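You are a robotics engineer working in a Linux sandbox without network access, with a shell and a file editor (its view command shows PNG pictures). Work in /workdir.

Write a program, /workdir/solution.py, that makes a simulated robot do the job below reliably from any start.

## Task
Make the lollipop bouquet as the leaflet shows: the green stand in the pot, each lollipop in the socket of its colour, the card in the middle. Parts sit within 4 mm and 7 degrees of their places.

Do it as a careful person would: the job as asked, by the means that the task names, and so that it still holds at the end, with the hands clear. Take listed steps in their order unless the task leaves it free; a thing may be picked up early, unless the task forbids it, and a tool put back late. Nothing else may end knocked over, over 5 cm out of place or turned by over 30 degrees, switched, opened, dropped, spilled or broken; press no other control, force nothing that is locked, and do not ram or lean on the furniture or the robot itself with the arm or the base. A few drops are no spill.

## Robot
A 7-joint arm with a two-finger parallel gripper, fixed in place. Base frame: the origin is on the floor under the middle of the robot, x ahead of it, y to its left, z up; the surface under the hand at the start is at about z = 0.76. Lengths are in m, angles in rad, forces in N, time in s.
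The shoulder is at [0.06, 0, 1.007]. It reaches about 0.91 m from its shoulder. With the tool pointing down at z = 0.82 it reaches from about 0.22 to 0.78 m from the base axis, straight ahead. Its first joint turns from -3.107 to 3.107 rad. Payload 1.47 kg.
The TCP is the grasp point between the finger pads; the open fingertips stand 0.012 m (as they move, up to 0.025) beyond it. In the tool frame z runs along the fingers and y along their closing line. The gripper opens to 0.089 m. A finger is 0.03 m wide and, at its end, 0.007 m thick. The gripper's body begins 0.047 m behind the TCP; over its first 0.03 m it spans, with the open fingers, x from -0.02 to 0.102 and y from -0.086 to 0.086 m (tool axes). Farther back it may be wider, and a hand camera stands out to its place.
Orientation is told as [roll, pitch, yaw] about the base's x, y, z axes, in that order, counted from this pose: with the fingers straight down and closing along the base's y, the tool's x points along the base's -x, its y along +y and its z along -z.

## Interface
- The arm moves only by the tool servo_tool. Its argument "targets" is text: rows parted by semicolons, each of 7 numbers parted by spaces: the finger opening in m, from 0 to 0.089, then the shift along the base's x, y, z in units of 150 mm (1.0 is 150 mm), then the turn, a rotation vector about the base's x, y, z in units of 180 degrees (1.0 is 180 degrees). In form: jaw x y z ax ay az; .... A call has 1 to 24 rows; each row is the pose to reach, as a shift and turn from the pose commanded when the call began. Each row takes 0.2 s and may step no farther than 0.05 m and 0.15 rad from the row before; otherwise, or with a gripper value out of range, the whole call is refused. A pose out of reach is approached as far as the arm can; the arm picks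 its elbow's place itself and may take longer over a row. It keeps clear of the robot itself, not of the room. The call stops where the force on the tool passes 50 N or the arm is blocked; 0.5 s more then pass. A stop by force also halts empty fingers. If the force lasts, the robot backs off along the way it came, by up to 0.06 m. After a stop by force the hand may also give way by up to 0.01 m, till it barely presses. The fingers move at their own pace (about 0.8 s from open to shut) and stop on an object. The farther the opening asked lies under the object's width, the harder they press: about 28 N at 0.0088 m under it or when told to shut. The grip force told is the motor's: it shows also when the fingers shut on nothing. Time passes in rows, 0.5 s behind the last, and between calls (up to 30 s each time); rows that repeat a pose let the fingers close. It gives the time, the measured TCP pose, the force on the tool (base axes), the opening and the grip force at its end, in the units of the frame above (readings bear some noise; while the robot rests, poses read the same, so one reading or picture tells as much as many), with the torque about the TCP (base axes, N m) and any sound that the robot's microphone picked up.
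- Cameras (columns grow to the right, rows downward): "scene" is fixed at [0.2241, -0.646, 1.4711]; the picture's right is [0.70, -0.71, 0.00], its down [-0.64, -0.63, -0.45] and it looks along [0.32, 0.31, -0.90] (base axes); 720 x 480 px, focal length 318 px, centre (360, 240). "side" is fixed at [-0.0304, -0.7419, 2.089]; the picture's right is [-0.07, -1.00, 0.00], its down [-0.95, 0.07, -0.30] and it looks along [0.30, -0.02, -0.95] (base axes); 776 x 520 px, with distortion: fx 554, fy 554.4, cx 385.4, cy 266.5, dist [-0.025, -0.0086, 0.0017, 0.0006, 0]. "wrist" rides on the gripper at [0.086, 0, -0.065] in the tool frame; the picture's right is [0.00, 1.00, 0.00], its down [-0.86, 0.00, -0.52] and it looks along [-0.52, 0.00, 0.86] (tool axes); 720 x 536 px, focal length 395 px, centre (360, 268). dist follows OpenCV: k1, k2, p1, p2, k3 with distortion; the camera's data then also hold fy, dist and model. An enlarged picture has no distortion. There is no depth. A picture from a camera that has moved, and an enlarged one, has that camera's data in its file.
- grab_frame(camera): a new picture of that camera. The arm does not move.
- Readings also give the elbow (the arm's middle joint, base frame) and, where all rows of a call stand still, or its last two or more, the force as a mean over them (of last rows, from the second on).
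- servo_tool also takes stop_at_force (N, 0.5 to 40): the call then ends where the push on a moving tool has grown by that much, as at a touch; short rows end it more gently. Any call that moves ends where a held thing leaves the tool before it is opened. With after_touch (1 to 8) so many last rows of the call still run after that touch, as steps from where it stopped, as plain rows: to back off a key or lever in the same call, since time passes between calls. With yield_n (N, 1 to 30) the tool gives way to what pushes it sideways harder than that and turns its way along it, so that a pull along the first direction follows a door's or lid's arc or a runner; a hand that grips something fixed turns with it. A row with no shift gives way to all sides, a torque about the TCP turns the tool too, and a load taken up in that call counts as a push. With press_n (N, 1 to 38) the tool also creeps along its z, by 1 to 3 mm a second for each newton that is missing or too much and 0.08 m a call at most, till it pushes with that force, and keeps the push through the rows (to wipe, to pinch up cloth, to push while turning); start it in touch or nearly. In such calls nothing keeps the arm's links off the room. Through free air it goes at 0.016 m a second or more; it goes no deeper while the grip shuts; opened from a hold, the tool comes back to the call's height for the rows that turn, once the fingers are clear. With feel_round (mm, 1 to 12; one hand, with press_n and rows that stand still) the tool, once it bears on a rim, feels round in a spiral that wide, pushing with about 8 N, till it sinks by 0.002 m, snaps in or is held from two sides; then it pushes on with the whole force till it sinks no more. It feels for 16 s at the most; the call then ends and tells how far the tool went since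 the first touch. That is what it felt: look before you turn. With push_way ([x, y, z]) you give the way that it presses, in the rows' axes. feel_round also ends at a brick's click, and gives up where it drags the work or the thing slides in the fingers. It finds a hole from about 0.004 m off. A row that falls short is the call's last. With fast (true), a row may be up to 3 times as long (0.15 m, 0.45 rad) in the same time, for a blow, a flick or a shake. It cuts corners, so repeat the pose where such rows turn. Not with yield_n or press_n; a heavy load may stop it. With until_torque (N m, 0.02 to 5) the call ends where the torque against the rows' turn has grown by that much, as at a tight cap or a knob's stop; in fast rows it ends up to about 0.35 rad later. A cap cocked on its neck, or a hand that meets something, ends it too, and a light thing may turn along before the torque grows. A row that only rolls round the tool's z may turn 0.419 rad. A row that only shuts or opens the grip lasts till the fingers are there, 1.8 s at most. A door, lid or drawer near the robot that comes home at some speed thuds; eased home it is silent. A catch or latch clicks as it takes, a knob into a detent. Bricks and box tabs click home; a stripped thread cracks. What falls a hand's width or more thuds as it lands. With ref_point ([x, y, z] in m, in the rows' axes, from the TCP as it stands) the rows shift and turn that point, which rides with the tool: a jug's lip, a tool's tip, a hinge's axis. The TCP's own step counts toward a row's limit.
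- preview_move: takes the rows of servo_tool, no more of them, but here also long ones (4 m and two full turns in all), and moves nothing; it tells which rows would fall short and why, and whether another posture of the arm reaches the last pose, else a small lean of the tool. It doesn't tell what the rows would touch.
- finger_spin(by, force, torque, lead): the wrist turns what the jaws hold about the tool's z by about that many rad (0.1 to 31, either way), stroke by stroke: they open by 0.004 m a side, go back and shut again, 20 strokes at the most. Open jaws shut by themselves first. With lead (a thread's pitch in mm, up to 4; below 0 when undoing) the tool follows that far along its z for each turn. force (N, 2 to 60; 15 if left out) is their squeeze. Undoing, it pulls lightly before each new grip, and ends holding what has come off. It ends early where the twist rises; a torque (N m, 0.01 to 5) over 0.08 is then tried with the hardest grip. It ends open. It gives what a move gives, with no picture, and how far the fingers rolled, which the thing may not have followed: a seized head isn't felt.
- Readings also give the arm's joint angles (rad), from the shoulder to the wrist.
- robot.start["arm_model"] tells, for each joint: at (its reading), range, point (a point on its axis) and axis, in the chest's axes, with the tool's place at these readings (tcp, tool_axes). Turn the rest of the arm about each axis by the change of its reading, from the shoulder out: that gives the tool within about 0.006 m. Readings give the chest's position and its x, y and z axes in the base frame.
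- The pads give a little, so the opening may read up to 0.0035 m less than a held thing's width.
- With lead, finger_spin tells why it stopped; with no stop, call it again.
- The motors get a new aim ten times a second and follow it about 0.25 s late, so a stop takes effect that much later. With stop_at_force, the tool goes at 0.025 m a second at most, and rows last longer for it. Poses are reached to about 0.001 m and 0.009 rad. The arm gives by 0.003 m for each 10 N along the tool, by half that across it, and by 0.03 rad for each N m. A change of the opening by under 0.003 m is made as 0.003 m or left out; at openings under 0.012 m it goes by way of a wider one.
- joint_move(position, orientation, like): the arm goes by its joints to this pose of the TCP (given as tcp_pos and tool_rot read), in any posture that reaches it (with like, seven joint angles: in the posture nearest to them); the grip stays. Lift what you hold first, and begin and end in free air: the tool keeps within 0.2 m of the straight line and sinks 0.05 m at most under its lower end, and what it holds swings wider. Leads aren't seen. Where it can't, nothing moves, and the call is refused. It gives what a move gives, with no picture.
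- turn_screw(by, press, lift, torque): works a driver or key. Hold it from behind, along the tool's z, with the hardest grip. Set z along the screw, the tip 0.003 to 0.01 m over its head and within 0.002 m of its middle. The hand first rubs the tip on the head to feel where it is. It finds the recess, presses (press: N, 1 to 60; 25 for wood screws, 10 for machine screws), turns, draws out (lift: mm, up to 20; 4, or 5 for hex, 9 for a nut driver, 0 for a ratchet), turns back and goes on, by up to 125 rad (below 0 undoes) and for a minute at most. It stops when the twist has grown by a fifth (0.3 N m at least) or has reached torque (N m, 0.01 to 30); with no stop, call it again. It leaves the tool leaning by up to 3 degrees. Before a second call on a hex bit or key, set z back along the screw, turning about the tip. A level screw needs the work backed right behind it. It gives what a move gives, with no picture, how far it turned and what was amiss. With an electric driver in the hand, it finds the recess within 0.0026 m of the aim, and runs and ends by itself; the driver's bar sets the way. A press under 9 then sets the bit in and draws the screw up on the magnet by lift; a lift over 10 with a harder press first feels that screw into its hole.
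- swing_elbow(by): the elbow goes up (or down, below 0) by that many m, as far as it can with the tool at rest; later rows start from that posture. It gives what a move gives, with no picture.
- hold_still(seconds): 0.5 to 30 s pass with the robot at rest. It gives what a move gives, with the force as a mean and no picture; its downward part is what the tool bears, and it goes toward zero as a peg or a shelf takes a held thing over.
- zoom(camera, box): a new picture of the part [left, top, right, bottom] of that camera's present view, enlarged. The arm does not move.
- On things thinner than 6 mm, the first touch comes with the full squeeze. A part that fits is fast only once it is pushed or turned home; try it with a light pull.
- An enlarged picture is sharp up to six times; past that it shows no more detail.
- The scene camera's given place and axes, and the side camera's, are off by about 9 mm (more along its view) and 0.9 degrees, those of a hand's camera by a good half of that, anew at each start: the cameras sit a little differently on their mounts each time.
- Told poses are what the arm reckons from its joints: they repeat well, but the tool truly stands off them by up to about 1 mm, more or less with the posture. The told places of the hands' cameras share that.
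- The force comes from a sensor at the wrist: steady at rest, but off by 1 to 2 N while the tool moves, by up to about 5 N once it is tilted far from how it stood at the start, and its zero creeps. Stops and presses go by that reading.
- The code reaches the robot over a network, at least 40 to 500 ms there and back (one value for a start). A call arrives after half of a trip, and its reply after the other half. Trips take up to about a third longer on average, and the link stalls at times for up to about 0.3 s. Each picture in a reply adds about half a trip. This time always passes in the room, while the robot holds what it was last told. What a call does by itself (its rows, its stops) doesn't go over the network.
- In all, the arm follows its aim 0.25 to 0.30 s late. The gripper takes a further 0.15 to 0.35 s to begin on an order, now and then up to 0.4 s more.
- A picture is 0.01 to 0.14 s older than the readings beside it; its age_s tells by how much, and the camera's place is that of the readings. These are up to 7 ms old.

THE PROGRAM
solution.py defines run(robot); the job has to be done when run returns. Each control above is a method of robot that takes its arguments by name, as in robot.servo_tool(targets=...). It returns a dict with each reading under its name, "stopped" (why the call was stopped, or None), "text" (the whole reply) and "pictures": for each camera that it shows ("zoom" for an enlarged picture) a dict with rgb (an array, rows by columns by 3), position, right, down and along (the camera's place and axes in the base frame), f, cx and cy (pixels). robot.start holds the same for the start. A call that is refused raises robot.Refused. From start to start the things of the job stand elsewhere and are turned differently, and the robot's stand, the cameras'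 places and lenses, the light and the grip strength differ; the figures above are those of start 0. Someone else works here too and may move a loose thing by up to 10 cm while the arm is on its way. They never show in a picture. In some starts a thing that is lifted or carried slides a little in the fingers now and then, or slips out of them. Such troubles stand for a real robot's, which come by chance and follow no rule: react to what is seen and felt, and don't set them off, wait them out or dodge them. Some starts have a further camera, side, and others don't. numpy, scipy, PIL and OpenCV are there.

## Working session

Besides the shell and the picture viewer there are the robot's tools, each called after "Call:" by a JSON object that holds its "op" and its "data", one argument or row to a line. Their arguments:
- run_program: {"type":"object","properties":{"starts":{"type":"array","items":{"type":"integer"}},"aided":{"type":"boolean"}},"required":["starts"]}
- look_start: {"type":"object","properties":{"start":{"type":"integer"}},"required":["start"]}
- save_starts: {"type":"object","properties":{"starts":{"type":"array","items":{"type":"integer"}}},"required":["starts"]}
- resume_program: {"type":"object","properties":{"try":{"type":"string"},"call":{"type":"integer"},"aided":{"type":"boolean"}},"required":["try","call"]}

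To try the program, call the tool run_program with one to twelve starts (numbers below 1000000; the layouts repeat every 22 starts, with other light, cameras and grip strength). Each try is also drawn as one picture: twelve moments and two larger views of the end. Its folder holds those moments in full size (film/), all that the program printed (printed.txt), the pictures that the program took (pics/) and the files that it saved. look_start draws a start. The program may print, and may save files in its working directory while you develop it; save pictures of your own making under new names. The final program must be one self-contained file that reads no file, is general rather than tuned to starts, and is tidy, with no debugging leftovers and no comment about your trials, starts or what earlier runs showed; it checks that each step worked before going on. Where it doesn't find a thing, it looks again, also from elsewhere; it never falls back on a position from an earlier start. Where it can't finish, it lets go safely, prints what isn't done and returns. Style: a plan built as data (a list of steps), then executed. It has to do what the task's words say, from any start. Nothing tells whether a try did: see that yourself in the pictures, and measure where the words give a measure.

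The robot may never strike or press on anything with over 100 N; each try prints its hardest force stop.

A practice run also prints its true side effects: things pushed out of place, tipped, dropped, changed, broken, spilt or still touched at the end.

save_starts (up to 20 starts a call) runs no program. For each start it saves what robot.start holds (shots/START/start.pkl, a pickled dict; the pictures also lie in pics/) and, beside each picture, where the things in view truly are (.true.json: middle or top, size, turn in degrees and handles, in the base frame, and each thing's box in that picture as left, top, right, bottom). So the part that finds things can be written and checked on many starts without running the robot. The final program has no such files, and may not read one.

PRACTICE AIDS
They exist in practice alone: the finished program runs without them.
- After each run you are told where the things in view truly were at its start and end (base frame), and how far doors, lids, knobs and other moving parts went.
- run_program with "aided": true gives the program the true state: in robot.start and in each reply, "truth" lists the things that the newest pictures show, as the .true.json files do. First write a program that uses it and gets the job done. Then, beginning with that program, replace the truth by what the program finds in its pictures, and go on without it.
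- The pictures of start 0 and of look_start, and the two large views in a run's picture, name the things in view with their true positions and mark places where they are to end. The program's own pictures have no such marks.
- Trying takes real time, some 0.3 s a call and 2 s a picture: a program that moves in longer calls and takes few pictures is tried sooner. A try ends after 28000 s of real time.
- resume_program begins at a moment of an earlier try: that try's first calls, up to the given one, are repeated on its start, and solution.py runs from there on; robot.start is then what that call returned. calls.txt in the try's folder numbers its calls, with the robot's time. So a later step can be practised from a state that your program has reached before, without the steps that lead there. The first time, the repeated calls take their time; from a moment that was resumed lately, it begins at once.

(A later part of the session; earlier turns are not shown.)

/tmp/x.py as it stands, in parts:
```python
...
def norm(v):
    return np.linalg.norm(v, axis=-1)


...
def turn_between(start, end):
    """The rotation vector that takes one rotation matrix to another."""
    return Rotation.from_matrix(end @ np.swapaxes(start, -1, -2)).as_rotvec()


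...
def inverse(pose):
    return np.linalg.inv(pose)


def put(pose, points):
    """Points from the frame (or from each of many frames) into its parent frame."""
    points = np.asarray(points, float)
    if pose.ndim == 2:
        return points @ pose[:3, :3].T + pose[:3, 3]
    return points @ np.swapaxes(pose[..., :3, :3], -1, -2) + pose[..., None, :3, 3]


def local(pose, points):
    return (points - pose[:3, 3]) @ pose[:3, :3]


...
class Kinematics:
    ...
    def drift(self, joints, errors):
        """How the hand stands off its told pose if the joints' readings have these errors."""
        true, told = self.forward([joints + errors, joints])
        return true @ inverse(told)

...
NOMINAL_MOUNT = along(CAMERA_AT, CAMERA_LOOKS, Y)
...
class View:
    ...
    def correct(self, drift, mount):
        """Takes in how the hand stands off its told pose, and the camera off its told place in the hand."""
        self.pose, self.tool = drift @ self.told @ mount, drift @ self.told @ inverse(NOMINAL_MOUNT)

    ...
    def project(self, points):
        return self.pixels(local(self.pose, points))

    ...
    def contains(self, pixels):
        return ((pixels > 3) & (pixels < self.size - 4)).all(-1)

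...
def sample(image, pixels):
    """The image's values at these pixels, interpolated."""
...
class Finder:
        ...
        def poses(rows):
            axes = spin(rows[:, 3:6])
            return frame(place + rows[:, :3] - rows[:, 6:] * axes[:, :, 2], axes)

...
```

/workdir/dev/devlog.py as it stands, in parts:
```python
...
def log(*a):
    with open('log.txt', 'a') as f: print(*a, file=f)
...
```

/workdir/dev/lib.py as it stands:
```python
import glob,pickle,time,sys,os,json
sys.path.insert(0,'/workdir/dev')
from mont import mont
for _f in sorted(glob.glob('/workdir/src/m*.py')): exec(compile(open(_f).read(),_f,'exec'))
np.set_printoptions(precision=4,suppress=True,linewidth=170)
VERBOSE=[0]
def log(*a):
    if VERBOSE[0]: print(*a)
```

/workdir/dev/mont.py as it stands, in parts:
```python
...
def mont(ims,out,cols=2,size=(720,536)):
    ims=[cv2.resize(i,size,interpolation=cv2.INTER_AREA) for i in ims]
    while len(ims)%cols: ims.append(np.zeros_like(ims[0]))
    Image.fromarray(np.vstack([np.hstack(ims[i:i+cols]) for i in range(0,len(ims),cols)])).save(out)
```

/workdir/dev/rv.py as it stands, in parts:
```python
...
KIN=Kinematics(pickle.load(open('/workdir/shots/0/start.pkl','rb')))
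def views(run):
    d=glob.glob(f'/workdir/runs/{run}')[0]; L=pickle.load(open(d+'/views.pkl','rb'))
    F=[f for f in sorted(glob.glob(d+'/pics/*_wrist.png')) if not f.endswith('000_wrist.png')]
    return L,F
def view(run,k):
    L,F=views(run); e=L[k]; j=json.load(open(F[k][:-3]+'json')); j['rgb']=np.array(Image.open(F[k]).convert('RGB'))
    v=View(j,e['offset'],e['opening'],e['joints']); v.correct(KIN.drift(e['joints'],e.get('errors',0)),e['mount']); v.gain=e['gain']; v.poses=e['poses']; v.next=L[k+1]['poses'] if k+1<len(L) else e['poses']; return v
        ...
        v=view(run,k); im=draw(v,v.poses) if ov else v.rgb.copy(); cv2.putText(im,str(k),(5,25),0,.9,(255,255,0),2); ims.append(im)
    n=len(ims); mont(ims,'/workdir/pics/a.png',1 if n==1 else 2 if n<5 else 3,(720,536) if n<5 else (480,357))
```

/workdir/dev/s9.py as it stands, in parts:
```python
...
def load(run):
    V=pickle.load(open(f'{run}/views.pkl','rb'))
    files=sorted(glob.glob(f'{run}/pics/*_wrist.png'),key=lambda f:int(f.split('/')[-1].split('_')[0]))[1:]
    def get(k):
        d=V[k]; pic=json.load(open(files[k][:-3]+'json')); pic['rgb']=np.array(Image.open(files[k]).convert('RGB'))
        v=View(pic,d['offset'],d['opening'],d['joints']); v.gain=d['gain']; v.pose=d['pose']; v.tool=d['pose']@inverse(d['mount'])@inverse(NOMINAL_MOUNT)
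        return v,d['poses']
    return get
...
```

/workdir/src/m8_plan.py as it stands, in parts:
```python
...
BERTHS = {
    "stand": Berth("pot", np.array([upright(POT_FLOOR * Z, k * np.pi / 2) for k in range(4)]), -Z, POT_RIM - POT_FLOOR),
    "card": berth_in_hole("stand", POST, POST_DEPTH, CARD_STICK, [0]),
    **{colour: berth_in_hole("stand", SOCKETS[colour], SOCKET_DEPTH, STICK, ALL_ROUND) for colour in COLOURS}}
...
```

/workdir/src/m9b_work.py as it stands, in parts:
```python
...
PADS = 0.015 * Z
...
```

```bash
cd /workdir; grep -n "found card" runs/041_start230/log.txt; awk '/== carry card/{p=1} p' runs/041_start230/log.txt | grep -v "^    \.\|^jump\|^route\|track" | grep -v "find \(red\|yellow\|blue\|orange\|purple\|pot\|stand\)\|found \(red\|yellow\|blue\|orange\|purple\|pot\)" | cut -c1-200; grep -n "CARD_ENTRIES\|BERTHS" -A3 src/m8_plan.py | head -80
```

```text
36:found card holder [239.7  60.1  -0.4]
56:found card [241.7  63.1 159.6]
706:found card [124.   40.4 211.4]
898:found card [123.   38.8 211.1]
1014:found card [123.8  40.1 211.3]
== carry card stand 1 0.02 1.0 2.68
  picture 68
  refit card 0.84 63 [ 0.8 -0.9 -0.3] [-0.1 -0.1  0.5]
  picture 69
  refit card 0.8 56 [-0.  -0.2 -0.2] [-0.1  0.   0.2]
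  picture 70
  refit card 0.79 54 [-0.1 -0.2 -0.1] [ 0.  -0.  -0.4]
  picture 71
  held card 0.82 49 at [-49.5   0.  -14.5] tip [82.3 -0.1 67.1] turn [ 0.   0.2 -0. ]
  picture 72
  held card 0.87 98 at [-49.    0.  -13.9] tip [82.3 -0.1 68.6] turn [ 0.  -0.4 -0. ]
  refit stand 0.0 1 [-0. -0.  0.] [-0. -0. -0.]
  picture 73
  held card 0.9 98 at [-48.3   0.1 -13.7] tip [82.2 -0.2 69.9] turn [ 0.  -0.5 -0. ]
  refit stand 0.78 18 [-0.2  0.2  0. ] [-0.  0.  0.]
push card short -2.4
  picture 74
  held card 0.81 24 at [-48.6   0.3 -15.6] tip [81.2 -0.2 69. ] turn [ 0.  -0.4 -0.1]
  refit stand 0.76 108 [-0.  -0.8  0.3] [0.  0.  0.2]
  seat card [-0.4 -0.6  1.4] [ 0.1 -0.3  0.2]
  picture 75
  picture 76
  picture 77
found stand [123.1  39.3  50.8]
  find card 0.4 256 0.49
  find card 0.4 254 0.53
  find card 0.38 267 0.49
  find card 0.22 265 0.49
  find card 0.42 254 0.52
  find card 0.34 268 0.58
  find card 0.23 285 0.47
  find card 0.42 256 0.53
  find card 0.36 286 0.55
  find card 0.27 275 0.48
  find card 0.36 246 0.48
  find card 0.32 304 0.58
  find card 0.21 285 0.5
  find card 0.68 256 0.51
  find card 0.37 287 0.52
  find card 0.24 284 0.49
  find card 0.43 242 0.53
  find card 0.35 263 0.55
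  find card 0.26 282 0.5
  find card 0.69 256 0.51
  find card 0.37 282 0.55
found card [124.   40.4 211.4]
  guesses [0.53, 0.45, 0.21, 0.18, 0.08, 0.07, 0.07, 0.06]
  guesses [0.5, 0.43, 0.25, 0.22, 0.19, 0.17, 0.14, 0.12]
  guesses [0.33, 0.27, 0.14, 0.11, 0.11, 0.09, 0.07, 0.06]
  guesses [0.49, 0.43, 0.3, 0.3, 0.23, 0.18, 0.18, 0.16]
  seat card [ 0.9 -0.1 -0.1] [-0.6 -0.1 69.6]
== turn 69.6 0.6 push 0.38
== shove card 1.0 [13. 27.  0.]
  picture 78
  refit card 0.74 89 [ 0.3 -0.   0.3] [-0.  -0.2  1.3]
  picture 79
  refit card 0.73 81 [-0.2 -0.1  0. ] [ 0. -0. -0.]
  picture 80
  refit card 0.74 60 [-0.1 -0.2 -0. ] [ 0.   0.  -0.1]
  picture 81
  picture 82
  picture 83
found stand [123.1  39.2  50.9]
  find card 0.42 245 0.52
  find card 0.4 269 0.53
  find card 0.44 261 0.53
  find card 0.23 274 0.5
  find card 0.46 252 0.47
  find card 0.33 282 0.56
  find card 0.23 294 0.47
  find card 0.68 255 0.48
  find card 0.47 279 0.54
  find card 0.28 283 0.46
  find card 0.35 279 0.46
  find card 0.38 303 0.57
  find card 0.21 292 0.49
  find card 0.68 255 0.48
  find card 0.42 283 0.54
  find card 0.24 288 0.5
  find card 0.38 253 0.41
  find card 0.3 286 0.61
  find card 0.27 289 0.5
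  find card 0.46 268 0.36
  find card 0.32 302 0.37
  find card 0.62 48 0.82
  find card 0.33 69 0.64
  find card 0.56 44 0.81
  find card 0.43 43 0.62
  find card 0.64 57 0.65
  find card 0.38 90 0.67
  find card 0.53 66 0.7
  find card 0.61 81 0.58
  find card 0.6 55 0.66
  find card 0.32 76 0.52
  find card 0.49 59 0.66
  find card 0.62 79 0.58
  find card 0.44 46 1.0
  find card 0.49 100 1.0
  find card 0.45 45 1.0
  find card 0.45 96 1.0
  find card 0.45 45 1.0
  find card 0.45 93 1.0
  find card 0.44 46 1.0
  find card 0.42 96 1.0
  find card 0.44 46 1.0
  find card 0.49 94 0.98
  find card 0.44 46 1.0
  find card 0.45 102 1.0
  find card 0.48 51 1.0
  find card 0.43 70 0.72
  find card 0.47 51 1.0
  find card 0.38 63 0.65
  find card 0.48 51 1.0
  find card 0.48 83 0.71
  find card 0.47 51 1.0
  find card 0.45 68 0.79
  find card 0.47 50 1.0
  find card 0.46 74 0.71
  find card 0.47 50 1.0
  find card 0.41 72 0.84
  find card 0.59 51 1.0
  find card 0.39 79 0.84
  find card 0.59 51 1.0
  find card 0.38 85 0.84
  find card 0.59 51 1.0
  find card 0.4 83 0.92
  find card 0.59 51 1.0
  find card 0.4 89 0.81
  find card 0.58 50 1.0
  find card 0.41 92 0.81
  find card 0.59 51 1.0
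  find card 0.35 90 0.77
  find card 0.53 63 1.0
  find card 0.46 105 0.77
  find card 0.46 82 0.9
  find card 0.45 71 0.72
  find card 0.55 62 1.0
  find card 0.53 103 0.76
  find card 0.46 92 0.87
  find card 0.4 107 0.89
  find card 0.52 64 1.0
  find card 0.55 106 0.77
  find card 0.41 93 0.88
  find card 0.41 94 0.89
  find card 0.58 36 1.0
  find card 0.36 64 0.57
  find card 0.57 37 1.0
  find card 0.32 102 0.55
  find card 0.57 37 1.0
  find card 0.49 59 0.63
  find card 0.57 37 0.81
  find card 0.32 96 0.45
  find card 0.58 36 1.0
  find card 0.52 83 0.57
  find card 0.57 37 1.0
  find card 0.29 100 0.45
found card [123.   38.8 211.1]
  guesses [0.55, 0.48, 0.26, 0.25, 0.21, 0.2, 0.2, 0.2]
  guesses [0.43, 0.43, 0.25, 0.19, 0.17, 0.14, 0.12, 0.12]
  guesses [0.25, 0.21, 0.13, 0.12, 0.12, 0.11, 0.08, 0.07]
  guesses [0.42, 0.41, 0.24, 0.24, 0.2, 0.18, 0.18, 0.16]
  seat card [-0.5  0.5  0.3] [-0.   0.1 36.2]
== turn 36.2 0.6 push 1.0
== shove card 1.0 [-5. 30.  0.]
  picture 84
  refit card 0.77 79 [-0.  -0.1  0.2] [ 0.1 -0.1  0.8]
  picture 85
  refit card 0.74 54 [-0.4 -0.4  0.3] [ 0.1 -0.1 -0.2]
  picture 86
  refit card 0.76 40 [-0.2 -0.3  0.1] [ 0.1 -0.1 -0.2]
  picture 87
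  picture 88
  picture 89
found stand [123.2  39.4  50.8]
  find card 0.31 265 0.37
  find card 0.71 258 0.47
  find card 0.43 257 0.43
  find card 0.22 273 0.5
  find card 0.71 258 0.47
  find card 0.43 286 0.58
  find card 0.22 287 0.5
  find card 0.53 269 0.41
  find card 0.42 305 0.53
  find card 0.28 286 0.56
  find card 0.4 238 0.43
  find card 0.36 285 0.57
  find card 0.23 288 0.54
  find card 0.42 262 0.42
  find card 0.35 300 0.49
  find card 0.23 290 0.5
  find card 0.4 254 0.43
  find card 0.34 291 0.54
  find card 0.25 289 0.5
  find card 0.36 256 0.46
  find card 0.32 260 0.54
found card [123.8  40.1 211.3]
  guesses [0.56, 0.49, 0.19, 0.19, 0.17, 0.16, 0.07, 0.07]
  guesses [0.28, 0.27, 0.14, 0.13, 0.12, 0.12, 0.1, 0.1]
  guesses [0.43, 0.37, 0.3, 0.26, 0.25, 0.22, 0.19, 0.16]
  seat card [ 0.7 -0.4  0.1] [ 0.1 -0.1  2.3]
94:BERTHS = {
95-    "stand": Berth("pot", np.array([upright(POT_FLOOR * Z, k * np.pi / 2) for k in range(4)]), -Z, POT_RIM - POT_FLOOR),
96-    "card": berth_in_hole("stand", POST, POST_DEPTH, CARD_STICK, [0]),
97-    **{colour: berth_in_hole("stand", SOCKETS[colour], SOCKET_DEPTH, STICK, ALL_ROUND) for colour in COLOURS}}
--
100:CARD_ENTRIES = [berth_in_hole("stand", POST, 0.030, CARD_STICK, rolls) for rolls in (range(-42, 43, 6), ALL_ROUND)]
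101-
102-
103-def card_rest():
```

View /workdir/runs/041_start230/film.png

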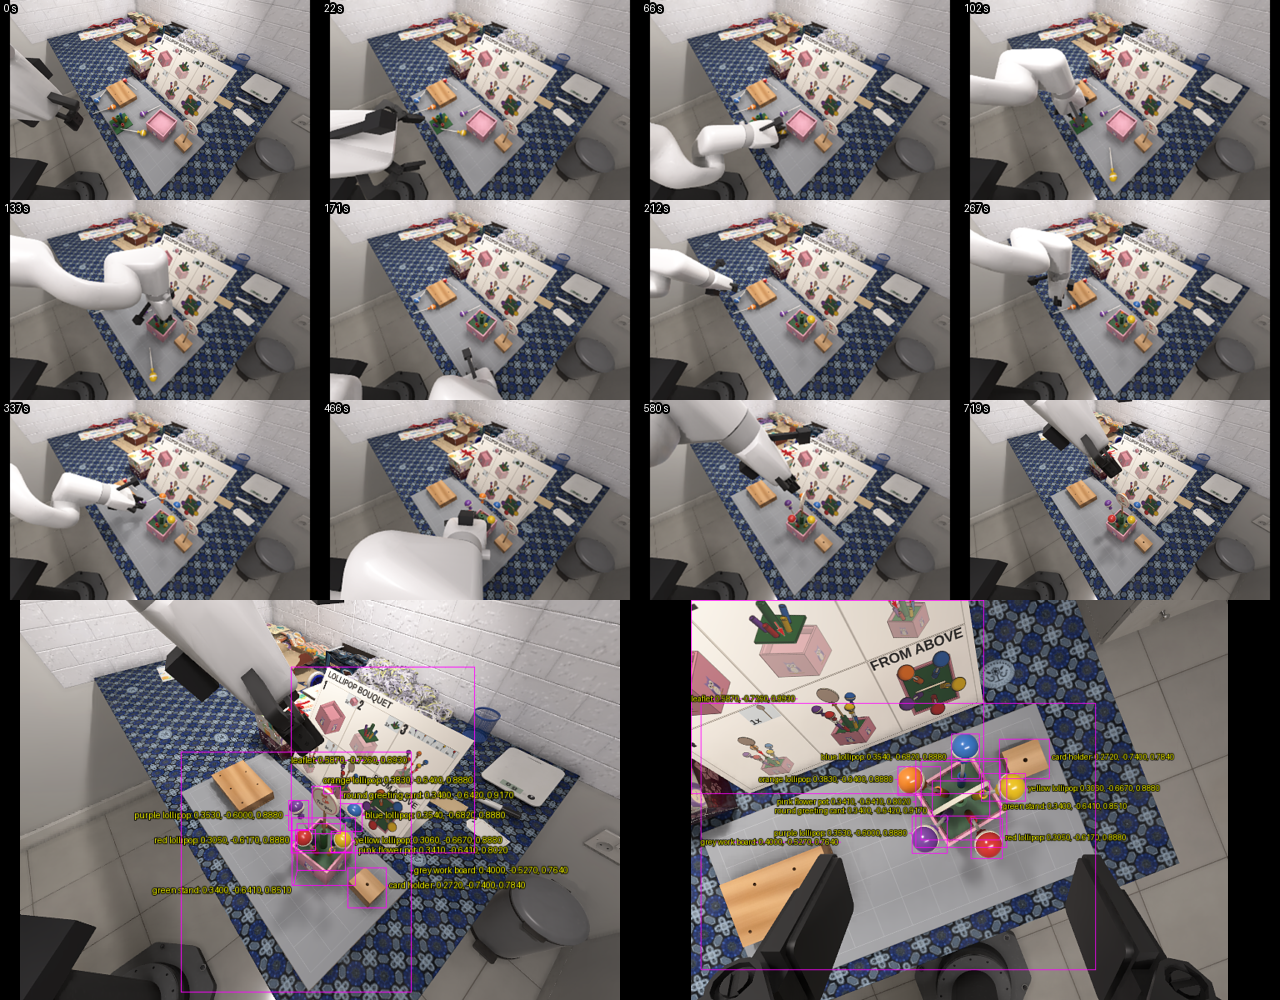

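```bash
cd /workdir; python3 - <<'EOF'
import sys; sys.path.insert(0,'/workdir/dev')
from rv import *
L,F=views('041_start230')
for k in range(68,80):
    P=L[k]['poses']; seat=P['stand']@BERTHS['card'].seats[0]
    print(k,np.degrees(turn_between(seat[:3,:3],P['card'][:3,:3])).round(1),(P['card'][:3,3]-seat[:3,3]).round(4))
EOF
awk '/picture 74/{p=1} /picture 76/{p=0} p' runs/041_start230/log.txt | cut -c1-150; python3 dev/rv.py 041_start230 73 74 75 76 77 78 o; ls runs/041_start230/film
```

```text
68 [ 1.6  0.5 -9.9] [-0.0691 -0.1003 -0.0509]
69 [  1.7   0.6 -10.4] [-0.069  -0.1015 -0.0507]
70 [  1.7   0.6 -10.7] [-0.0689 -0.1017 -0.0505]
71 [  1.6   0.9 -10.8] [-0.0676 -0.1017 -0.0507]
72 [  1.6   1.2 -10.7] [-0.067  -0.1036  0.029 ]
73 [-0.2 -0.5  6. ] [-0.0283  0.0002  0.1116]
74 [ 0.2 -0.5  6. ] [-0.0001 -0.0004  0.0732]
75 [ 0.2 -0.2  5.8] [ 0.0005 -0.0001 -0.0014]
76 [ 0.2 -0.2  5.8] [ 0.0005 -0.0001 -0.0014]
77 [ 0.2 -0.2  5.8] [ 0.0005 -0.0001 -0.0014]
78 [  0.2   0.4 -69.6] [-0.0003 -0.0015  0.0001]
79 [  0.3   0.3 -70.8] [-0.0006 -0.0015 -0.0002]
  picture 74
    track 0.81 0.82 24 24 5.0
  held card 0.81 24 at [-48.6   0.3 -15.6] tip [81.2 -0.2 69. ] turn [ 0.  -0.4 -0.1]
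    track 0.76 0.76 108 108 0.0
  refit stand 0.76 108 [-0.  -0.8  0.3] [0.  0.  0.2]
  seat card [-0.4 -0.6  1.4] [ 0.1 -0.3  0.2]
    . 528.7 [ 328.2 -641.9  957.1] 0.02 0.1 [-0.4  0.   0.1]  
    . 532.3 [ 277.4 -642.3  990. ] 0.02 0.1 [-0.1 -0.1  0.2]  
route 2 [14. 47.] 0.025 0.12 5
    . 534.2 [ 243.1 -565.4 1014.2] 0.02 0.0 [-0.3 -0.1  0.2]  
jump off by 0.02 
    . 536.8 [ 257.  -525.2 1020.9] 0.02 0.1 [-0.2  0.3  0.4]  
jump off by 0.09 
    . 539.2 [ 270.7 -484.6 1028.5] 0.02 0.0 [-0.2  0.2  0.3]  
jump off by 0.02 
    . 541.7 [ 284.6 -445.2 1035.8] 0.02 0.0 [-0.4 -0.2  0.6]  
jump off by 0.05 
    . 543.3 [ 323.4 -506.2 1011.1] 0.02 0.0 [-0.4 -0.2  0.6]  
jump off by 0.08 
    . 545.5 [ 323.2 -506.  1011.2] 0.0888 0.0 [-0.5  0.2  0.3]  
  picture 75
route 10 [47. 47.] 0 0 4
    . 548.6 [ 297.5 -532.1 1016.2] 0.0888 0.1 [-0.4  0.2  0.3]  
jump off by 0.11 [ 0.11 -0.   -0.11  0.   -0.   -0.    0.  ]
    . 550.8 [ 271.6 -559.4 1019.5] 0.0888 0.0 [-0.4  0.4  0.2]  
jump off by 0.01 
    . 552.9 [ 245.2 -585.8 1023.1] 0.0888 0.0 [-0.3  0.1  0.2]  
jump off by 0.03 
    . 555.2 [ 218.7 -612.9 1026.9] 0.0888 0.0 [-0.4 -0.2  0.2]  
jump off by 0.09 
00_0s.png
01_22s.png
02_66s.png
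03_102s.png
04_133s.png
05_171s.png
06_212s.png
07_267s.png
08_337s.png
09_466s.png
10_580s.png
11_719s.png
```

```bash
cd /workdir; cat src/m8_plan.py
```

```text
# ---------------------------------------------------------------- ways to hold the parts, and places for them

# A hold grips one of a part's solids, which has this width, with the fingers this far open before. It offers a grasp
# for each mix of its options, of which the first are the best. A tight hold takes any values between its options.
Hold = namedtuple("Hold", "solid axis opening width options cost tight", defaults=[0.0, False])

# The tool's azimuth, lean and slant about the hold's axis in degrees; a station on that axis, and its x and z in the
# tool frame; whether the tool comes in endwise (1) or from above (0); the bearing and length of a shove.
Options = namedtuple("Options", "azimuth lean slant station x z endwise bearing length", defaults=[(0,)] * 9)
OPTION_COSTS = Options(0, 0.02, 0.012, 12, 15, 120, 0.2, 0, 0)
ALL_ROUND, ANY_TURN = range(0, 360, 12), (-30, 390)
HEAD_SLANTS = -48, -54, -42, -36, -30, -20, -10, 0, 10, 20


def plumb(pose):
    return along(pose[:3, 3], -Z, pose[:3, 2])


def stands_in_hole(pose):
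    return pose[2, 2] < -0.9


def either_way(most, step):
    return sorted(span(-most, most, step), key=abs)


HEAD_HOLD = Hold(0, plumb, opening=0.046, width=0.030, options=Options(
    ALL_ROUND, lean=(0, 8, -8), slant=HEAD_SLANTS, x=(-0.007, 0, 0.007), z=(0.016, 0.019)))
NARROW_HEAD_HOLD = HEAD_HOLD._replace(opening=0.038, cost=0.5, options=Options(
    ALL_ROUND, lean=(0, 10, -10, 18, -18, 25, -25), slant=HEAD_SLANTS, x=(-0.007, -0.010, 0, 0.010),
    z=(0.016, 0.019, 0.0215)))
TIGHT_HEAD_HOLD = HEAD_HOLD._replace(opening=0.036, cost=2.0, tight=True, options=Options(
    ANY_TURN, lean=(0, -36, 36), slant=(0, -68, 68), x=(0, -0.012, 0.012), z=(0.016, 0.022), endwise=(0, 1)))
STICK_HOLD = Hold(1, np.array, opening=0.014, width=0.0045, cost=1.0, options=Options(
    ALL_ROUND, slant=(84, 90, 96, 78, 102, 66, 114, 54), station=span(0.047, 0.107, 0.010),
    z=(0.017, 0.019, 0.021, 0.0225)))
TIGHT_STICK_HOLD = STICK_HOLD._replace(opening=0.010, cost=2.0, tight=True, options=Options(
    ANY_TURN, slant=(90, 30, 150), station=(0.038, 0.109), x=(0, -0.012, 0.012), z=(0.017, 0.023), endwise=(0, 1)))

POST_HOLD = Hold(1, lambda pose: pose @ POST, opening=0.036, width=0.018, options=Options(
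    ALL_ROUND, slant=either_way(32, 8), station=(0.011, 0.007), z=[0.015]))
TIGHT_POST_HOLD = POST_HOLD._replace(cost=1.0, tight=True, options=Options(
    ANY_TURN, lean=(0, -10, 10), slant=(0, -85, 85), station=(0.011, 0.005, 0.014), x=(0, -0.008, 0.008),
    z=(0.015, 0.020), endwise=(0, 1)))

CARD_HOLD = Hold(1, np.array, opening=0.020, width=0.0058, options=Options(
    ALL_ROUND, slant=(35, 42, 28, 50, 58, 65), station=(0.066, 0.058, 0.050, 0.074), z=(0.016, 0.020), endwise=[1]))
TIGHT_CARD_HOLD = CARD_HOLD._replace(opening=0.014, cost=1.0, tight=True, options=Options(
    ANY_TURN, slant=(90, 30, 150), station=(0.080, 0.047, 0.148), x=(0, -0.0135, 0.0135), z=(0.017, 0.0235),
    endwise=(0, 1)))
DISC_HOLD = Hold(0, np.array, opening=0.030, width=0.004, options=Options(
    (0, 180), slant=either_way(60, 10), station=(-0.008, -0.016), z=[0.018], endwise=[1]))

# A shove pushes a lollipop's head with the shut fingers.
SHOVE = Hold(0, plumb, opening=0.0, width=0.0, tight=True, options=Options(
    ANY_TURN, lean=(0, -45, 45), slant=(0, -68, 68), x=(0, -0.022, 0.022), z=(0.012, 0.032), endwise=(0, 1),
    bearing=ANY_TURN, length=(0.025, 0.08)))

# Two fingertips that are pushed against the card's face turn it until it lies flat against them.
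DISC_PUSH = Hold(0, np.array, opening=0.030, width=0.030, options=Options(
    (90, 270), slant=(30, 40, 20, 50, 60), station=(-0.004, -0.012), x=[-0.0148], z=[0.023], endwise=[1]))

HOLDS = {"stand": [POST_HOLD, TIGHT_POST_HOLD], "card": [CARD_HOLD, TIGHT_CARD_HOLD],
         **dict.fromkeys(COLOURS, [HEAD_HOLD, NARROW_HEAD_HOLD, STICK_HOLD, TIGHT_HEAD_HOLD, TIGHT_STICK_HOLD])}
TIPS = {"stand": 0 * Z, "card": CARD_STICK * Z, **dict.fromkeys(COLOURS, STICK * Z)}

Offers = namedtuple("Offers", "tools hovers lifts costs merits")


def offers_of(hold, pose, rows):
    """The tool poses that rows of a hold's options give on a part at this pose, and the shifts to hover and to lift."""
    axes = Rotation.from_euler("ZXY", rows[:, :3] * [1, 1, -1], degrees=True).as_matrix()
    chosen = Options(*rows.T[..., None])
    places = chosen.station * Z - chosen.x * axes[:, :, 0] - chosen.z * axes[:, :, 2]
    tools, endwise = hold.axis(pose) @ frame(places, axes), (chosen.endwise > 0.5) | stands_in_hole(pose)
    hovers = 0.08 * np.where(endwise, -tools[:, :3, 2], unit(Z - tools[:, 2:3, 1] * tools[:, :3, 1]))
    lifts = np.where(endwise, -0.08 * pose[:3, 2] if stands_in_hole(pose) else hovers, 0.08 * Z)
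    costs = hold.cost + np.abs(rows - [option[0] for option in hold.options]) @ OPTION_COSTS
    return Offers(tools, hovers, lifts, costs, 10 * (-0.3 - tools[:, 2, 2]))


# A berth is where a part goes: its seats there, all as good, and the way in, both in the frame of the host.
# The last stretch of the way, the depth, lies in a hole.
Berth = namedtuple("Berth", "host seats way depth")


def berth_in_hole(host, mouth, depth, length, rolls):
    seats = [mouth @ upright((depth - length) * Z, roll) for roll in np.radians(rolls)]
    return Berth(host, np.array(seats), mouth[:3, 2], depth)


BERTHS = {
    "stand": Berth("pot", np.array([upright(POT_FLOOR * Z, k * np.pi / 2) for k in range(4)]), -Z, POT_RIM - POT_FLOOR),
    "card": berth_in_hole("stand", POST, POST_DEPTH, CARD_STICK, [0]),
    **{colour: berth_in_hole("stand", SOCKETS[colour], SOCKET_DEPTH, STICK, ALL_ROUND) for colour in COLOURS}}

# The lollipops leave the hand no room to follow the card all the way down the post.
CARD_ENTRIES = [berth_in_hole("stand", POST, 0.030, CARD_STICK, rolls) for rolls in (range(-42, 43, 6), ALL_ROUND)]


def card_rest():
    """The berth where a card can wait: flat on the lollipop holder, with its stick out over an edge."""
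    seats = [along(mark[:3] - 0.042 * way, way, side * np.cross(Z, way))
             for mark in oblong(*HOLDER.half[:2], 0.0335, 0.034) for side in (1, -1)
             for way in (spin(turn * Z) @ np.cross(mark[3:], Z) for turn in (0, 0.45, -0.45, 0.9, -0.9))]
    return Berth("holder", np.array([seat for seat in seats if HOLDER.gap(seat[:3, 3] - 0.018 * Z) < -0.014]), -Z, 0.0)


# ---------------------------------------------------------------- choosing grasps and seats

Grasp = namedtuple("Grasp", "hold tool hover lift posture room merit")
Delivery = namedtuple("Delivery", "grasp seat posture merit")


def hover_over(tools, way, depth):
    """The shift from a seat to where the hand camera has both part and host in sight."""
    return -(depth + 0.035) * way - 0.035 * tools[..., :3, 2]


class Planner:
    """Rates the ways to take a part and to bring it to a berth, with all other things where they are."""

    def __init__(self, kinematics, poses, name, tried=()):
        self.kinematics, self.poses, self.name, self.tried = kinematics, poses, name, tried
        self.pose = poses[name]
        self.floor = solids_of(poses, FLOOR)
        self.others = solids_of(poses, but=(name, *FLOOR))
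        self.beads = beads_of(MODELS[name].bulk, 0.004)

    def elbow_room(self, tools, shifts, opening, own=(), worst=0.0):
        """How freely the hand passes from the tool poses by these shifts: 1 at best, below 0 not at all.

        Where it is worse than the worst, it is not told how much."""
        tips, blades, body = hand_beads(opening)
        tests = [(tips, self.floor, 0.0005, 0.002), (tips, own, 0.001, 0.003), (tips, self.others, 0.0012, 0.010),
                 (blades, own, 0.001, 0.003), (blades, self.others, 0.0012, 0.010),
                 (body, own, 0.003, 0.006), (body, self.others, 0.004, 0.022), (body, self.floor, 0.005, 0.012)]
        merit = np.ones(len(tools))
        for shift, (beads, solids, least, ample) in itertools.product(shifts, tests):
            left = merit > worst
            spare = clearance(shifted(tools, shift)[left], beads, solids, ample) - least
            merit[left] = np.minimum(merit[left], spare / np.where(spare > 0, ample - least, 0.01))
        return merit

    def reach(self, tools, shifts):
        """The postures at the first shift, and how easily the arm goes on from there by the others."""
        postures, merit = self.kinematics.postures(shifted(tools, shifts[0]))
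        joints = postures
        for shift in shifts:
            joints, ease = self.kinematics.solve(shifted(tools, shift), joints)
            room = self.kinematics.gaps_to(joints, self.floor + self.others).min(0)
            merit = np.min([merit, ease, 8 * (room - 0.012)], 0)
        return postures, np.minimum(merit / 0.25 - 0.1, 1)

    def pinned_by(self):
        """The lollipops that lie on the part."""
        drops = [frame(-depth * Z) for depth in span(0.003, 0.08, 0.002)]
        own, beads = solids_of(self.poses, [self.name]), beads_of(LOLLIPOP, 0.002)
        return [colour for colour in COLOURS if colour != self.name and colour in self.poses
                and clearance(drops @ self.poses[colour], beads, own).min() < -0.002]

    def tip_shows(self, held):
        """For each pose of the part in the hand, whether the hand camera sees its tip from above."""
        tips = put(held, [TIPS[self.name]])[:, 0]
        seen = local(NOMINAL_MOUNT, tips)
        right, down = (seen[:, :2] / np.maximum(seen[:, 2:], 1e-3)).T
        steep = (np.abs(held[:, 2, 2]) > 0.4) & (np.abs((unit(tips - CAMERA_AT) * held[:, :3, 2]).sum(1)) > 0.35)
        return (np.abs(right) < 0.5) & (down > -0.62) & (down < 0.05) & steep

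    def shoves(self, offers, rows):
        """The offers set back beside the head, with the push as their lift, rated by how it hits and where it ends."""
        chosen = Options(*rows.T)
        head, ways, lengths = self.pose[:3, 3], heading(np.radians(chosen.bearing)), chosen.length[:, None]
        fingers = put(offers.tools, np.vstack(hand_beads(0.0)[:2])[:, :3]) - head
        ahead = (fingers * ways[:, None]).sum(-1)
        aside = norm(fingers - ahead[..., None] * ways[:, None])
        touch = np.where(aside < HEAD, ahead + np.sqrt(np.abs(HEAD ** 2 - aside ** 2)), -aside)
        weights = np.exp((touch - touch.max(1, keepdims=True)) / 0.001)
        normals = -unit(((fingers - touch[..., None] * ways[:, None]) * weights[..., None]).sum(1))
        ends = head + lengths * unit((ways + normals) * [1, 1, 0])
        gain = np.subtract(*(np.min([solid.gap(place) for solid in self.others], 0) for place in (ends, head)))
        start, end = (local(self.poses["table"], place)[..., 1] for place in (head, ends))
        merits = [offers.merits, 8 * ((normals * ways).sum(1) - 0.8), 100 * (HEAD - 0.004 - aside.min(1)),
                  (gain - 0.006) / 0.03, (end + 0.13) / 0.03, (max(start, 0.13) - end) / 0.015]
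        return offers._replace(tools=shifted(offers.tools, -(touch.max(1)[:, None] + 0.006) * ways),
                               lifts=(lengths + 0.006) * ways, merits=np.min(merits, 0))

    def offers(self, hold, rows, lifted, aimed):
        """The offers for these rows of options; those that were tried before cost more."""
        offers = offers_of(hold, self.pose, rows)
        tools, hovers, lifts, costs, merits = self.shoves(offers, rows) if hold is SHOVE else offers
        if aimed:
            merits = np.where(self.tip_shows(inverse(tools) @ self.pose), merits, -9)
        for tool in self.tried:
            near = norm(tools[:, :3, 3] - tool[:3, 3]) < 0.01
            costs = costs + 2 * (near & (norm(turn_between(tools[:, :3, :3], tool[:3, :3])) < 0.3))
        return Offers(tools, hovers, lifts * lifted, costs, merits)

    def rate(self, hold, offers, worst=0.0):
        """For each offer the room that hand and part have, the ease that the arm has, and its posture at the hover."""
        own, fixed = solids_of(self.poses, [self.name]), solids_of(self.poses, but=(self.name, *COLOURS))
        room = np.minimum(offers.merits, self.elbow_room(
            offers.tools, [share * offers.hovers for share in (0, 0.2, 0.45, 0.7, 1)], hold.opening, own, worst))
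        ease, postures, left = np.full(len(room), -9.0), np.zeros((len(room), 7)), room > worst
        if left.any():
            tools, hovers, lifts = (part[left] for part in offers[:3])
            beads, poses = self.beads[:1] if hold is SHOVE else self.beads, np.broadcast_to(self.pose, tools.shape)
            drag = [clearance(shifted(poses, share * lifts), beads, fixed, 0.0) for share in (0, 0.15, 0.4, 0.7, 1)]
            ungripped = own[:hold.solid] + own[hold.solid + 1:]
            room[left] = np.min([room[left], 1 + 400 * (np.min(drag, 0) - drag[0]),
                                 self.elbow_room(tools, [0], hold.width, ungripped, worst),
                                 self.elbow_room(tools, [lifts / 3, lifts / 1.5, lifts], hold.width, (), worst)], 0)
            postures[left], ease[left] = self.reach(tools, [hovers, 0, lifts])
        return room, ease, postures

    def grasps(self, hold, lifted=True, aimed=False):
        """The grasps of this hold that can be made, about the best first; aimed ones keep the tip in sight."""
        def promise(rows):
            some = self.offers(hold, rows, lifted, aimed)
            room, ease, _ = self.rate(hold, some, worst=-1.5)
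            return np.minimum(room, 0.5 * ease) - 0.03 * some.costs

        bounds = [list(map(end, hold.options)) for end in (min, max)]
        offers = self.offers(hold, climb(promise, *bounds) if hold.tight else grid(*hold.options), lifted, aimed)
        order = np.argsort(offers.costs, kind="stable")
        order = order[offers.merits[order] > 0]
        for batch in np.array_split(order, len(order) // 500 + 1):
            some = Offers(*(part[batch] for part in offers))
            room, ease, postures = self.rate(hold, some)
            merit = room + ease - some.costs
            for k in np.argsort(-merit):
                if min(room[k], ease[k]) > 0:
                    yield Grasp(hold, some.tools[k], some.hovers[k], some.lifts[k], postures[k], room[k], merit[k])

    def delivery(self, grasps, berth):
        """The best of these grasps (of one hold) with its best seat in the berth, or None."""
        hold, host = grasps[0].hold, self.poses[berth.host]
        pairs = grid(range(len(grasps)), range(len(berth.seats)))
        goals, way = host @ berth.seats[pairs[:, 1]], host[:3, :3] @ berth.way
        tools = goals @ inverse(self.pose) @ np.array([grasp.tool for grasp in grasps])[pairs[:, 0]]
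        hover, back = hover_over(tools, way, berth.depth), -0.06 * tools[:, :3, 2]
        inward = [0, -berth.depth * way, (hover - berth.depth * way) / 2, hover]
        room = np.minimum(self.elbow_room(tools, inward, hold.width),
                          self.elbow_room(tools, [0, back / 3, back], hold.opening))
        bystanders = solids_of(self.poses, but=(self.name, berth.host, "pot", *FLOOR))
        for shift in inward:
            room = np.minimum(room, 150 * (clearance(shifted(goals, shift), self.beads, bystanders, 0.01) - 0.002))
        left = np.flatnonzero(room > 0)
        if not len(left):
            return None
        postures, ease = self.reach(tools[left], [hover[left], -berth.depth * way, 0, back[left]])
        starts = [grasps[k] for k in pairs[left, 0]]
        merit = room[left] + ease + [start.merit for start in starts]
        merit -= 0.08 * np.abs(postures - [start.posture for start in starts]).max(1)
        if berth.depth:
            mouth = put(goals[0], TIPS[self.name]) - (berth.depth + 0.012) * way
            eyes = put(tools[left], [CAMERA_AT])[:, 0] - (berth.depth + 0.005) * way
            merit -= sum(0.5 * hidden(mouth, eyes, bystanders, margin) for margin in (0.003, 0.007, 0.012))
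        best = np.where(ease > 0, merit, -np.inf).argmax()
        seat = berth.seats[pairs[left[best], 1]]
        return Delivery(starts[best], seat, postures[best], merit[best]) if ease[best] > 0 else None

    def choose(self, berth, tight=False):
        """The best way to take the part and bring it to the berth, or None; tight holds are a last resort."""
        best = None
        for hold in HOLDS[self.name]:
            if hold.tight and (not tight or best and best.grasp.room > 0.25):
                break
            grasps = self.grasps(hold, aimed=berth.depth > 0)
            for _ in range(5):
                if best and best.merit > 3.2 - hold.cost and not hold.tight:
                    break
                some = list(itertools.islice(grasps, max(4, 180 // len(berth.seats))))
                delivery = some and self.delivery(some, berth)
                if delivery and (not best or (delivery.grasp.room > best.grasp.room + 0.1 if hold.tight
                                              else delivery.merit > best.merit)):
                    best = delivery
                if not some or (best and best.merit > some[-1].merit + 1.5):
                    break
        return best

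    def turning_grasp(self, goal):
        """A grasp with which the card can be turned to the goal where it stands, or None."""
        for hold in (DISC_HOLD, CARD_HOLD):
            for grasp in itertools.islice(self.grasps(hold, lifted=False), 40):
                tool = goal @ inverse(self.pose) @ grasp.tool
                path = np.vstack([between(grasp.tool, tool, 0.02, 0.15), [shifted(tool, -0.06 * tool[:3, 2])]])
                room, ease = self.elbow_room(path, [0], hold.opening), self.kinematics.solve(path, grasp.posture)[1]
                if np.min([room, ease]) > 0.02:
                    return grasp
        return None

    def turning_push(self, goal):
        """A push that turns the card to the goal where it stands, or None."""
        offers = offers_of(DISC_PUSH, goal, grid(*DISC_PUSH.options))
        pushes = 0.03 * unit(offers.tools[:, :3, 2] * [1, 1, 0])
        tools = shifted(offers.tools, -pushes)
        room = self.elbow_room(tools, [offers.hovers, offers.hovers / 2, 0, pushes / 2, pushes], DISC_PUSH.opening)
        postures, ease = self.reach(tools, [offers.hovers, 0, pushes])
        merit = np.minimum(room, ease)
        k = (merit - 0.2 * offers.costs).argmax()
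        if merit[k] <= 0:
            return None
        return Grasp(DISC_PUSH, tools[k], offers.hovers[k], pushes[k], postures[k], room[k], merit[k])

    def clearing(self, resting, pitches=(0,)):
        """A berth of free places on the board, off the table's edge, where the part, resting so, is easy to take."""
        board, hold = self.poses["board"], HOLDS[self.name][0]
        resting = frame(axes=resting)
        resting[2, 3] = 0.001 - (put(resting, self.beads[:, :3])[:, 2] - self.beads[:, 3]).min()
        spots = np.array([upright((x, y, 0), yaw) @ resting for x, y, yaw in
                          grid(span(-0.26, 0.26, 0.04), span(-0.11, 0.11, 0.037), np.radians(range(0, 360, 30)))])
        spots = spots[(np.abs(put(spots, self.beads[:, :3])[..., :2]) < BOARD.half[:2] - 0.008).all((1, 2))]
        merit = clearance(board @ spots, self.beads, self.others) / 0.05 + 6 * np.minimum(spots[:, 1, 3] + 0.02, 0)
        merit += np.random.default_rng(0).uniform(0, 0.3, len(spots))
        roomy = np.argsort(-merit)[:160]
        spots, merit = spots[roomy], merit[roomy]
        tools = board @ spots @ inverse(resting) @ offers_of(hold, resting, grid(*hold.options)[:1]).tools[0]
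        merit += self.elbow_room(tools, [0, 0.04 * Z], hold.opening) + self.reach(tools, [0.08 * Z, 0])[1]
        turns = [frame(axes=spin(pitch * Y) @ spin(roll * Z)) for pitch in pitches for roll in either_way(0.7, 0.35)]
        seats = [spot @ turn for spot in spots[np.argsort(-merit)[:16]] for turn in turns]
        return Berth("board", np.array(seats), -Z, 0.0)

    def parking(self):
        """The berth where the part can wait; a lollipop that stands on its head may be put down steeply."""
        if self.name == "card":
            return card_rest()
        ahead = Planner(self.kinematics, {**self.poses, "bouquet": self.poses.get("pot", np.eye(4))}, self.name)
        if self.name == "stand":
            return ahead.clearing(np.eye(3))
        rise = np.arcsin(np.clip(self.pose[2, 2], -1, 1))
        pitches = (0, 0.13) if rise < 0.8 else (0, rise / 2, rise)
        return ahead.clearing(along((0, 0, 0), heading(0, -0.113), Z)[:3, :3], pitches)
```

```bash
cd /workdir; python3 - <<'EOF'
import sys; sys.path.insert(0,'/workdir/dev')
from rv import *
ims=[]
def face(run,k,nxt=False):
    v=view(run,k); P=v.next['card'] if nxt else v.poses['card']
    e=local(P,v.eye); s=np.sign(e[1])
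    u=np.linspace(-0.033,0.033,300); pts=np.stack([-s*u[None,:]*np.ones((300,1))*-1,np.full((300,300),0.002*s),u[:,None]*np.ones((1,300))],-1)
    im=sample(v.rgb.astype(np.float32),v.project(put(P,pts))).astype(np.uint8).copy()
    cv2.putText(im,f'{run[-3:]} {k} s{int(s)} {abs(e[1])/norm(e):.2f}',(3,15),0,.5,(255,255,0),1); return im
for run in ('041_start230','041_start228'):
    L,F=views(run); n=len(L)
    for k in list(range(6))+list(range(n-3,n)):
        v=view(run,k); 
        if k<6:
            e=L[8]; v0=v
            v.correct(KIN.drift(L[k]['joints'],e['errors']),e['mount']); P=e['poses']['card']
        else: P=v.poses['card']
        if not v.contains(v.project(P[:3,3])): continue
        e=local(P,v.eye); s=np.sign(e[1])
        if abs(e[1])/norm(e)<0.3: continue
        u=np.linspace(-0.033,0.033,300); pts=np.stack([s*u[None,:]*np.ones((300,1)),np.full((300,300),0.002*s),u[:,None]*np.ones((1,300))],-1)
        im=sample(v.rgb.astype(np.float32),v.project(put(P,pts))).astype(np.uint8).copy()
        cv2.putText(im,f'{run[-3:]} {k} s{int(s)} {abs(e[1])/norm(e):.2f}',(3,15),0,.5,(255,255,0),1); ims.append(im)
print(len(ims)); mont(ims,'/workdir/pics/a.png',4,(300,300))
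EOF
```

```text
4
```

View /workdir/pics/a.png

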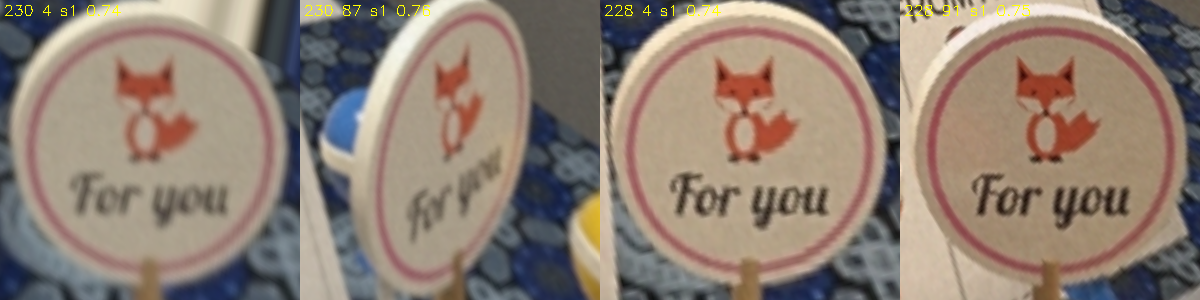

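```bash
cd /workdir; grep -n "POST_DEPTH\|^POST\|CARD_STICK\|^DISC" src/m2_parts.py; python3 - <<'EOF'
import sys; sys.path.insert(0,'/workdir/dev')
from rv import *
rows=[]
for d in sorted(glob.glob('/workdir/runs/0[2-4]*')):
    if not os.path.exists(d+'/views.pkl') or not os.path.exists(d+'/log.txt'): continue
    if int(d.split('/')[-1][:3])<25: continue
    L=pickle.load(open(d+'/views.pkl','rb')); on=False;k=None;last=None
    for l in open(d+'/log.txt'):
        if l.startswith('== '): on=l.startswith('== carry card stand'); last=None
        if l.startswith('  picture'): k=int(l.split()[1])
        if on and l.startswith('  seat card') and last is None: last=k
        if on and last is not None and l.startswith('found card') :
            if k+1<len(L):
                a,b=L[k]['poses']['card'],L[k+1]['poses'].get('card')
                e=L[last]; tool=e['pose']@inverse(e['mount'])@inverse(NOMINAL_MOUNT); h=inverse(tool)@e['poses']['card']
                if b is not None:
                    az=np.degrees(np.arccos(abs(h[1,1])))
                    st=-(h[:3,3]-PADS)@h[:3,2]
                    rows.append((az,d.split('/')[-1],st*1e3,np.degrees(np.arccos(h[2,2])),np.degrees(turn_between(a[:3,:3],b[:3,:3]))[2]))
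            on=False
for r in sorted(rows): print('az %3.0f %-14s station %3.0f slant %3.0f spun %6.1f'%r)
EOF
```

```text
68:POST = along(0.064 * Z, -Z, X)
69:SOCKET_DEPTH, POST_DEPTH = 0.032, 0.0585
78:DISC, CARD_STICK = 0.030, 0.155
79:CARD = [cylinder(-0.002 * Y, 0.002 * Y, DISC), cylinder(0.028 * Z, CARD_STICK * Z, 0.0029)]
az  60 030_start120   station 101 slant  58 spun   75.9
az  60 041_start230   station 103 slant  57 spun  -75.0
az  60 027_start98    station 103 slant  58 spun   32.8
az  72 041_start227   station  93 slant  50 spun   18.3
az  72 026_start73    station  92 slant  50 spun   24.8
az  72 030_start93    station 101 slant  40 spun  -17.6
az  72 041_start225   station  77 slant  49 spun    0.0
az  73 027_start95    station  97 slant  54 spun   20.2
az  74 030_start117   station  88 slant  47 spun   10.6
az  83 040_start221   station 102 slant  42 spun   -6.4
az  83 030_start88    station 102 slant  43 spun    5.2
az  84 041_start224   station 102 slant  42 spun   -5.6
az  84 030_start94    station  96 slant  45 spun   -7.3
az  84 026_start49    station 102 slant  41 spun   -6.9
az  84 040_start239   station 103 slant  42 spun    7.3
az  84 027_start74    station 101 slant  40 spun   -5.4
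az  84 029_start97    station 104 slant  42 spun    5.7
az  84 027_start97    station 104 slant  42 spun    8.3
az  84 039_start175   station 103 slant  43 spun   -7.0
az  84 039_start166   station  69 slant  41 spun    5.3
az  84 031_start141   station 102 slant  42 spun    5.8
az  84 029_start119   station 102 slant  43 spun    5.7
az  84 040_start220   station 100 slant  41 spun    5.9
az  84 030_start111   station 100 slant  41 spun    7.4
az  84 041_start225   station  93 slant  41 spun   -8.5
az  84 026_start67    station 103 slant  42 spun   -5.9
az  84 029_start113   station 103 slant  42 spun    6.4
az  84 030_start135   station  71 slant  42 spun    6.1
az  84 029_start96    station 102 slant  41 spun   -4.6
az  84 040_start235   station 103 slant  42 spun    6.9
az  84 026_start52    station 100 slant  43 spun   -4.7
az  84 039_start174   station 103 slant  44 spun    6.0
az  84 034_start12    station  71 slant  40 spun   11.3
az  84 040_start222   station 101 slant  42 spun    6.0
az  84 041_start229   station 102 slant  43 spun    6.3
az  84 034_start17    station 101 slant  44 spun    5.8
az  84 039_start170   station  93 slant  47 spun    7.1
az  84 027_start72    station 101 slant  41 spun   -6.1
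az  84 041_start226   station 101 slant  42 spun   -6.5
az  84 040_start223   station 104 slant  42 spun    6.3
az  84 027_start70    station 101 slant  40 spun   -6.5
az  84 041_start228   station 102 slant  41 spun   -4.5
az  84 030_start114   station 102 slant  42 spun   -5.9
az  84 029_start90    station 103 slant  41 spun    6.0
az  84 034_start20    station 103 slant  42 spun    7.3
az  84 030_start121   station  99 slant  41 spun    5.5
az  84 030_start118   station 101 slant  42 spun   -5.9
az  84 039_start168   station 101 slant  40 spun   -6.1
az  84 029_start92    station 102 slant  42 spun    6.1
az  84 029_start89    station 101 slant  41 spun   -5.7
az  84 039_start171   station  98 slant  41 spun    6.2
az  84 030_start112   station 101 slant  42 spun    6.9
az  84 039_start167   station  72 slant  44 spun   -4.8
az  84 027_start77    station  71 slant  39 spun    5.7
az  84 039_start188   station 100 slant  40 spun    6.2
az  84 040_start238   station 101 slant  43 spun    6.4
az  84 027_start68    station 104 slant  43 spun    6.1
az  84 026_start66    station 100 slant  41 spun    5.4
az  85 034_start21    station  94 slant  38 spun    5.9
az  85 029_start99    station 101 slant  40 spun    5.2
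az  85 026_start91    station 103 slant  42 spun    6.2
```

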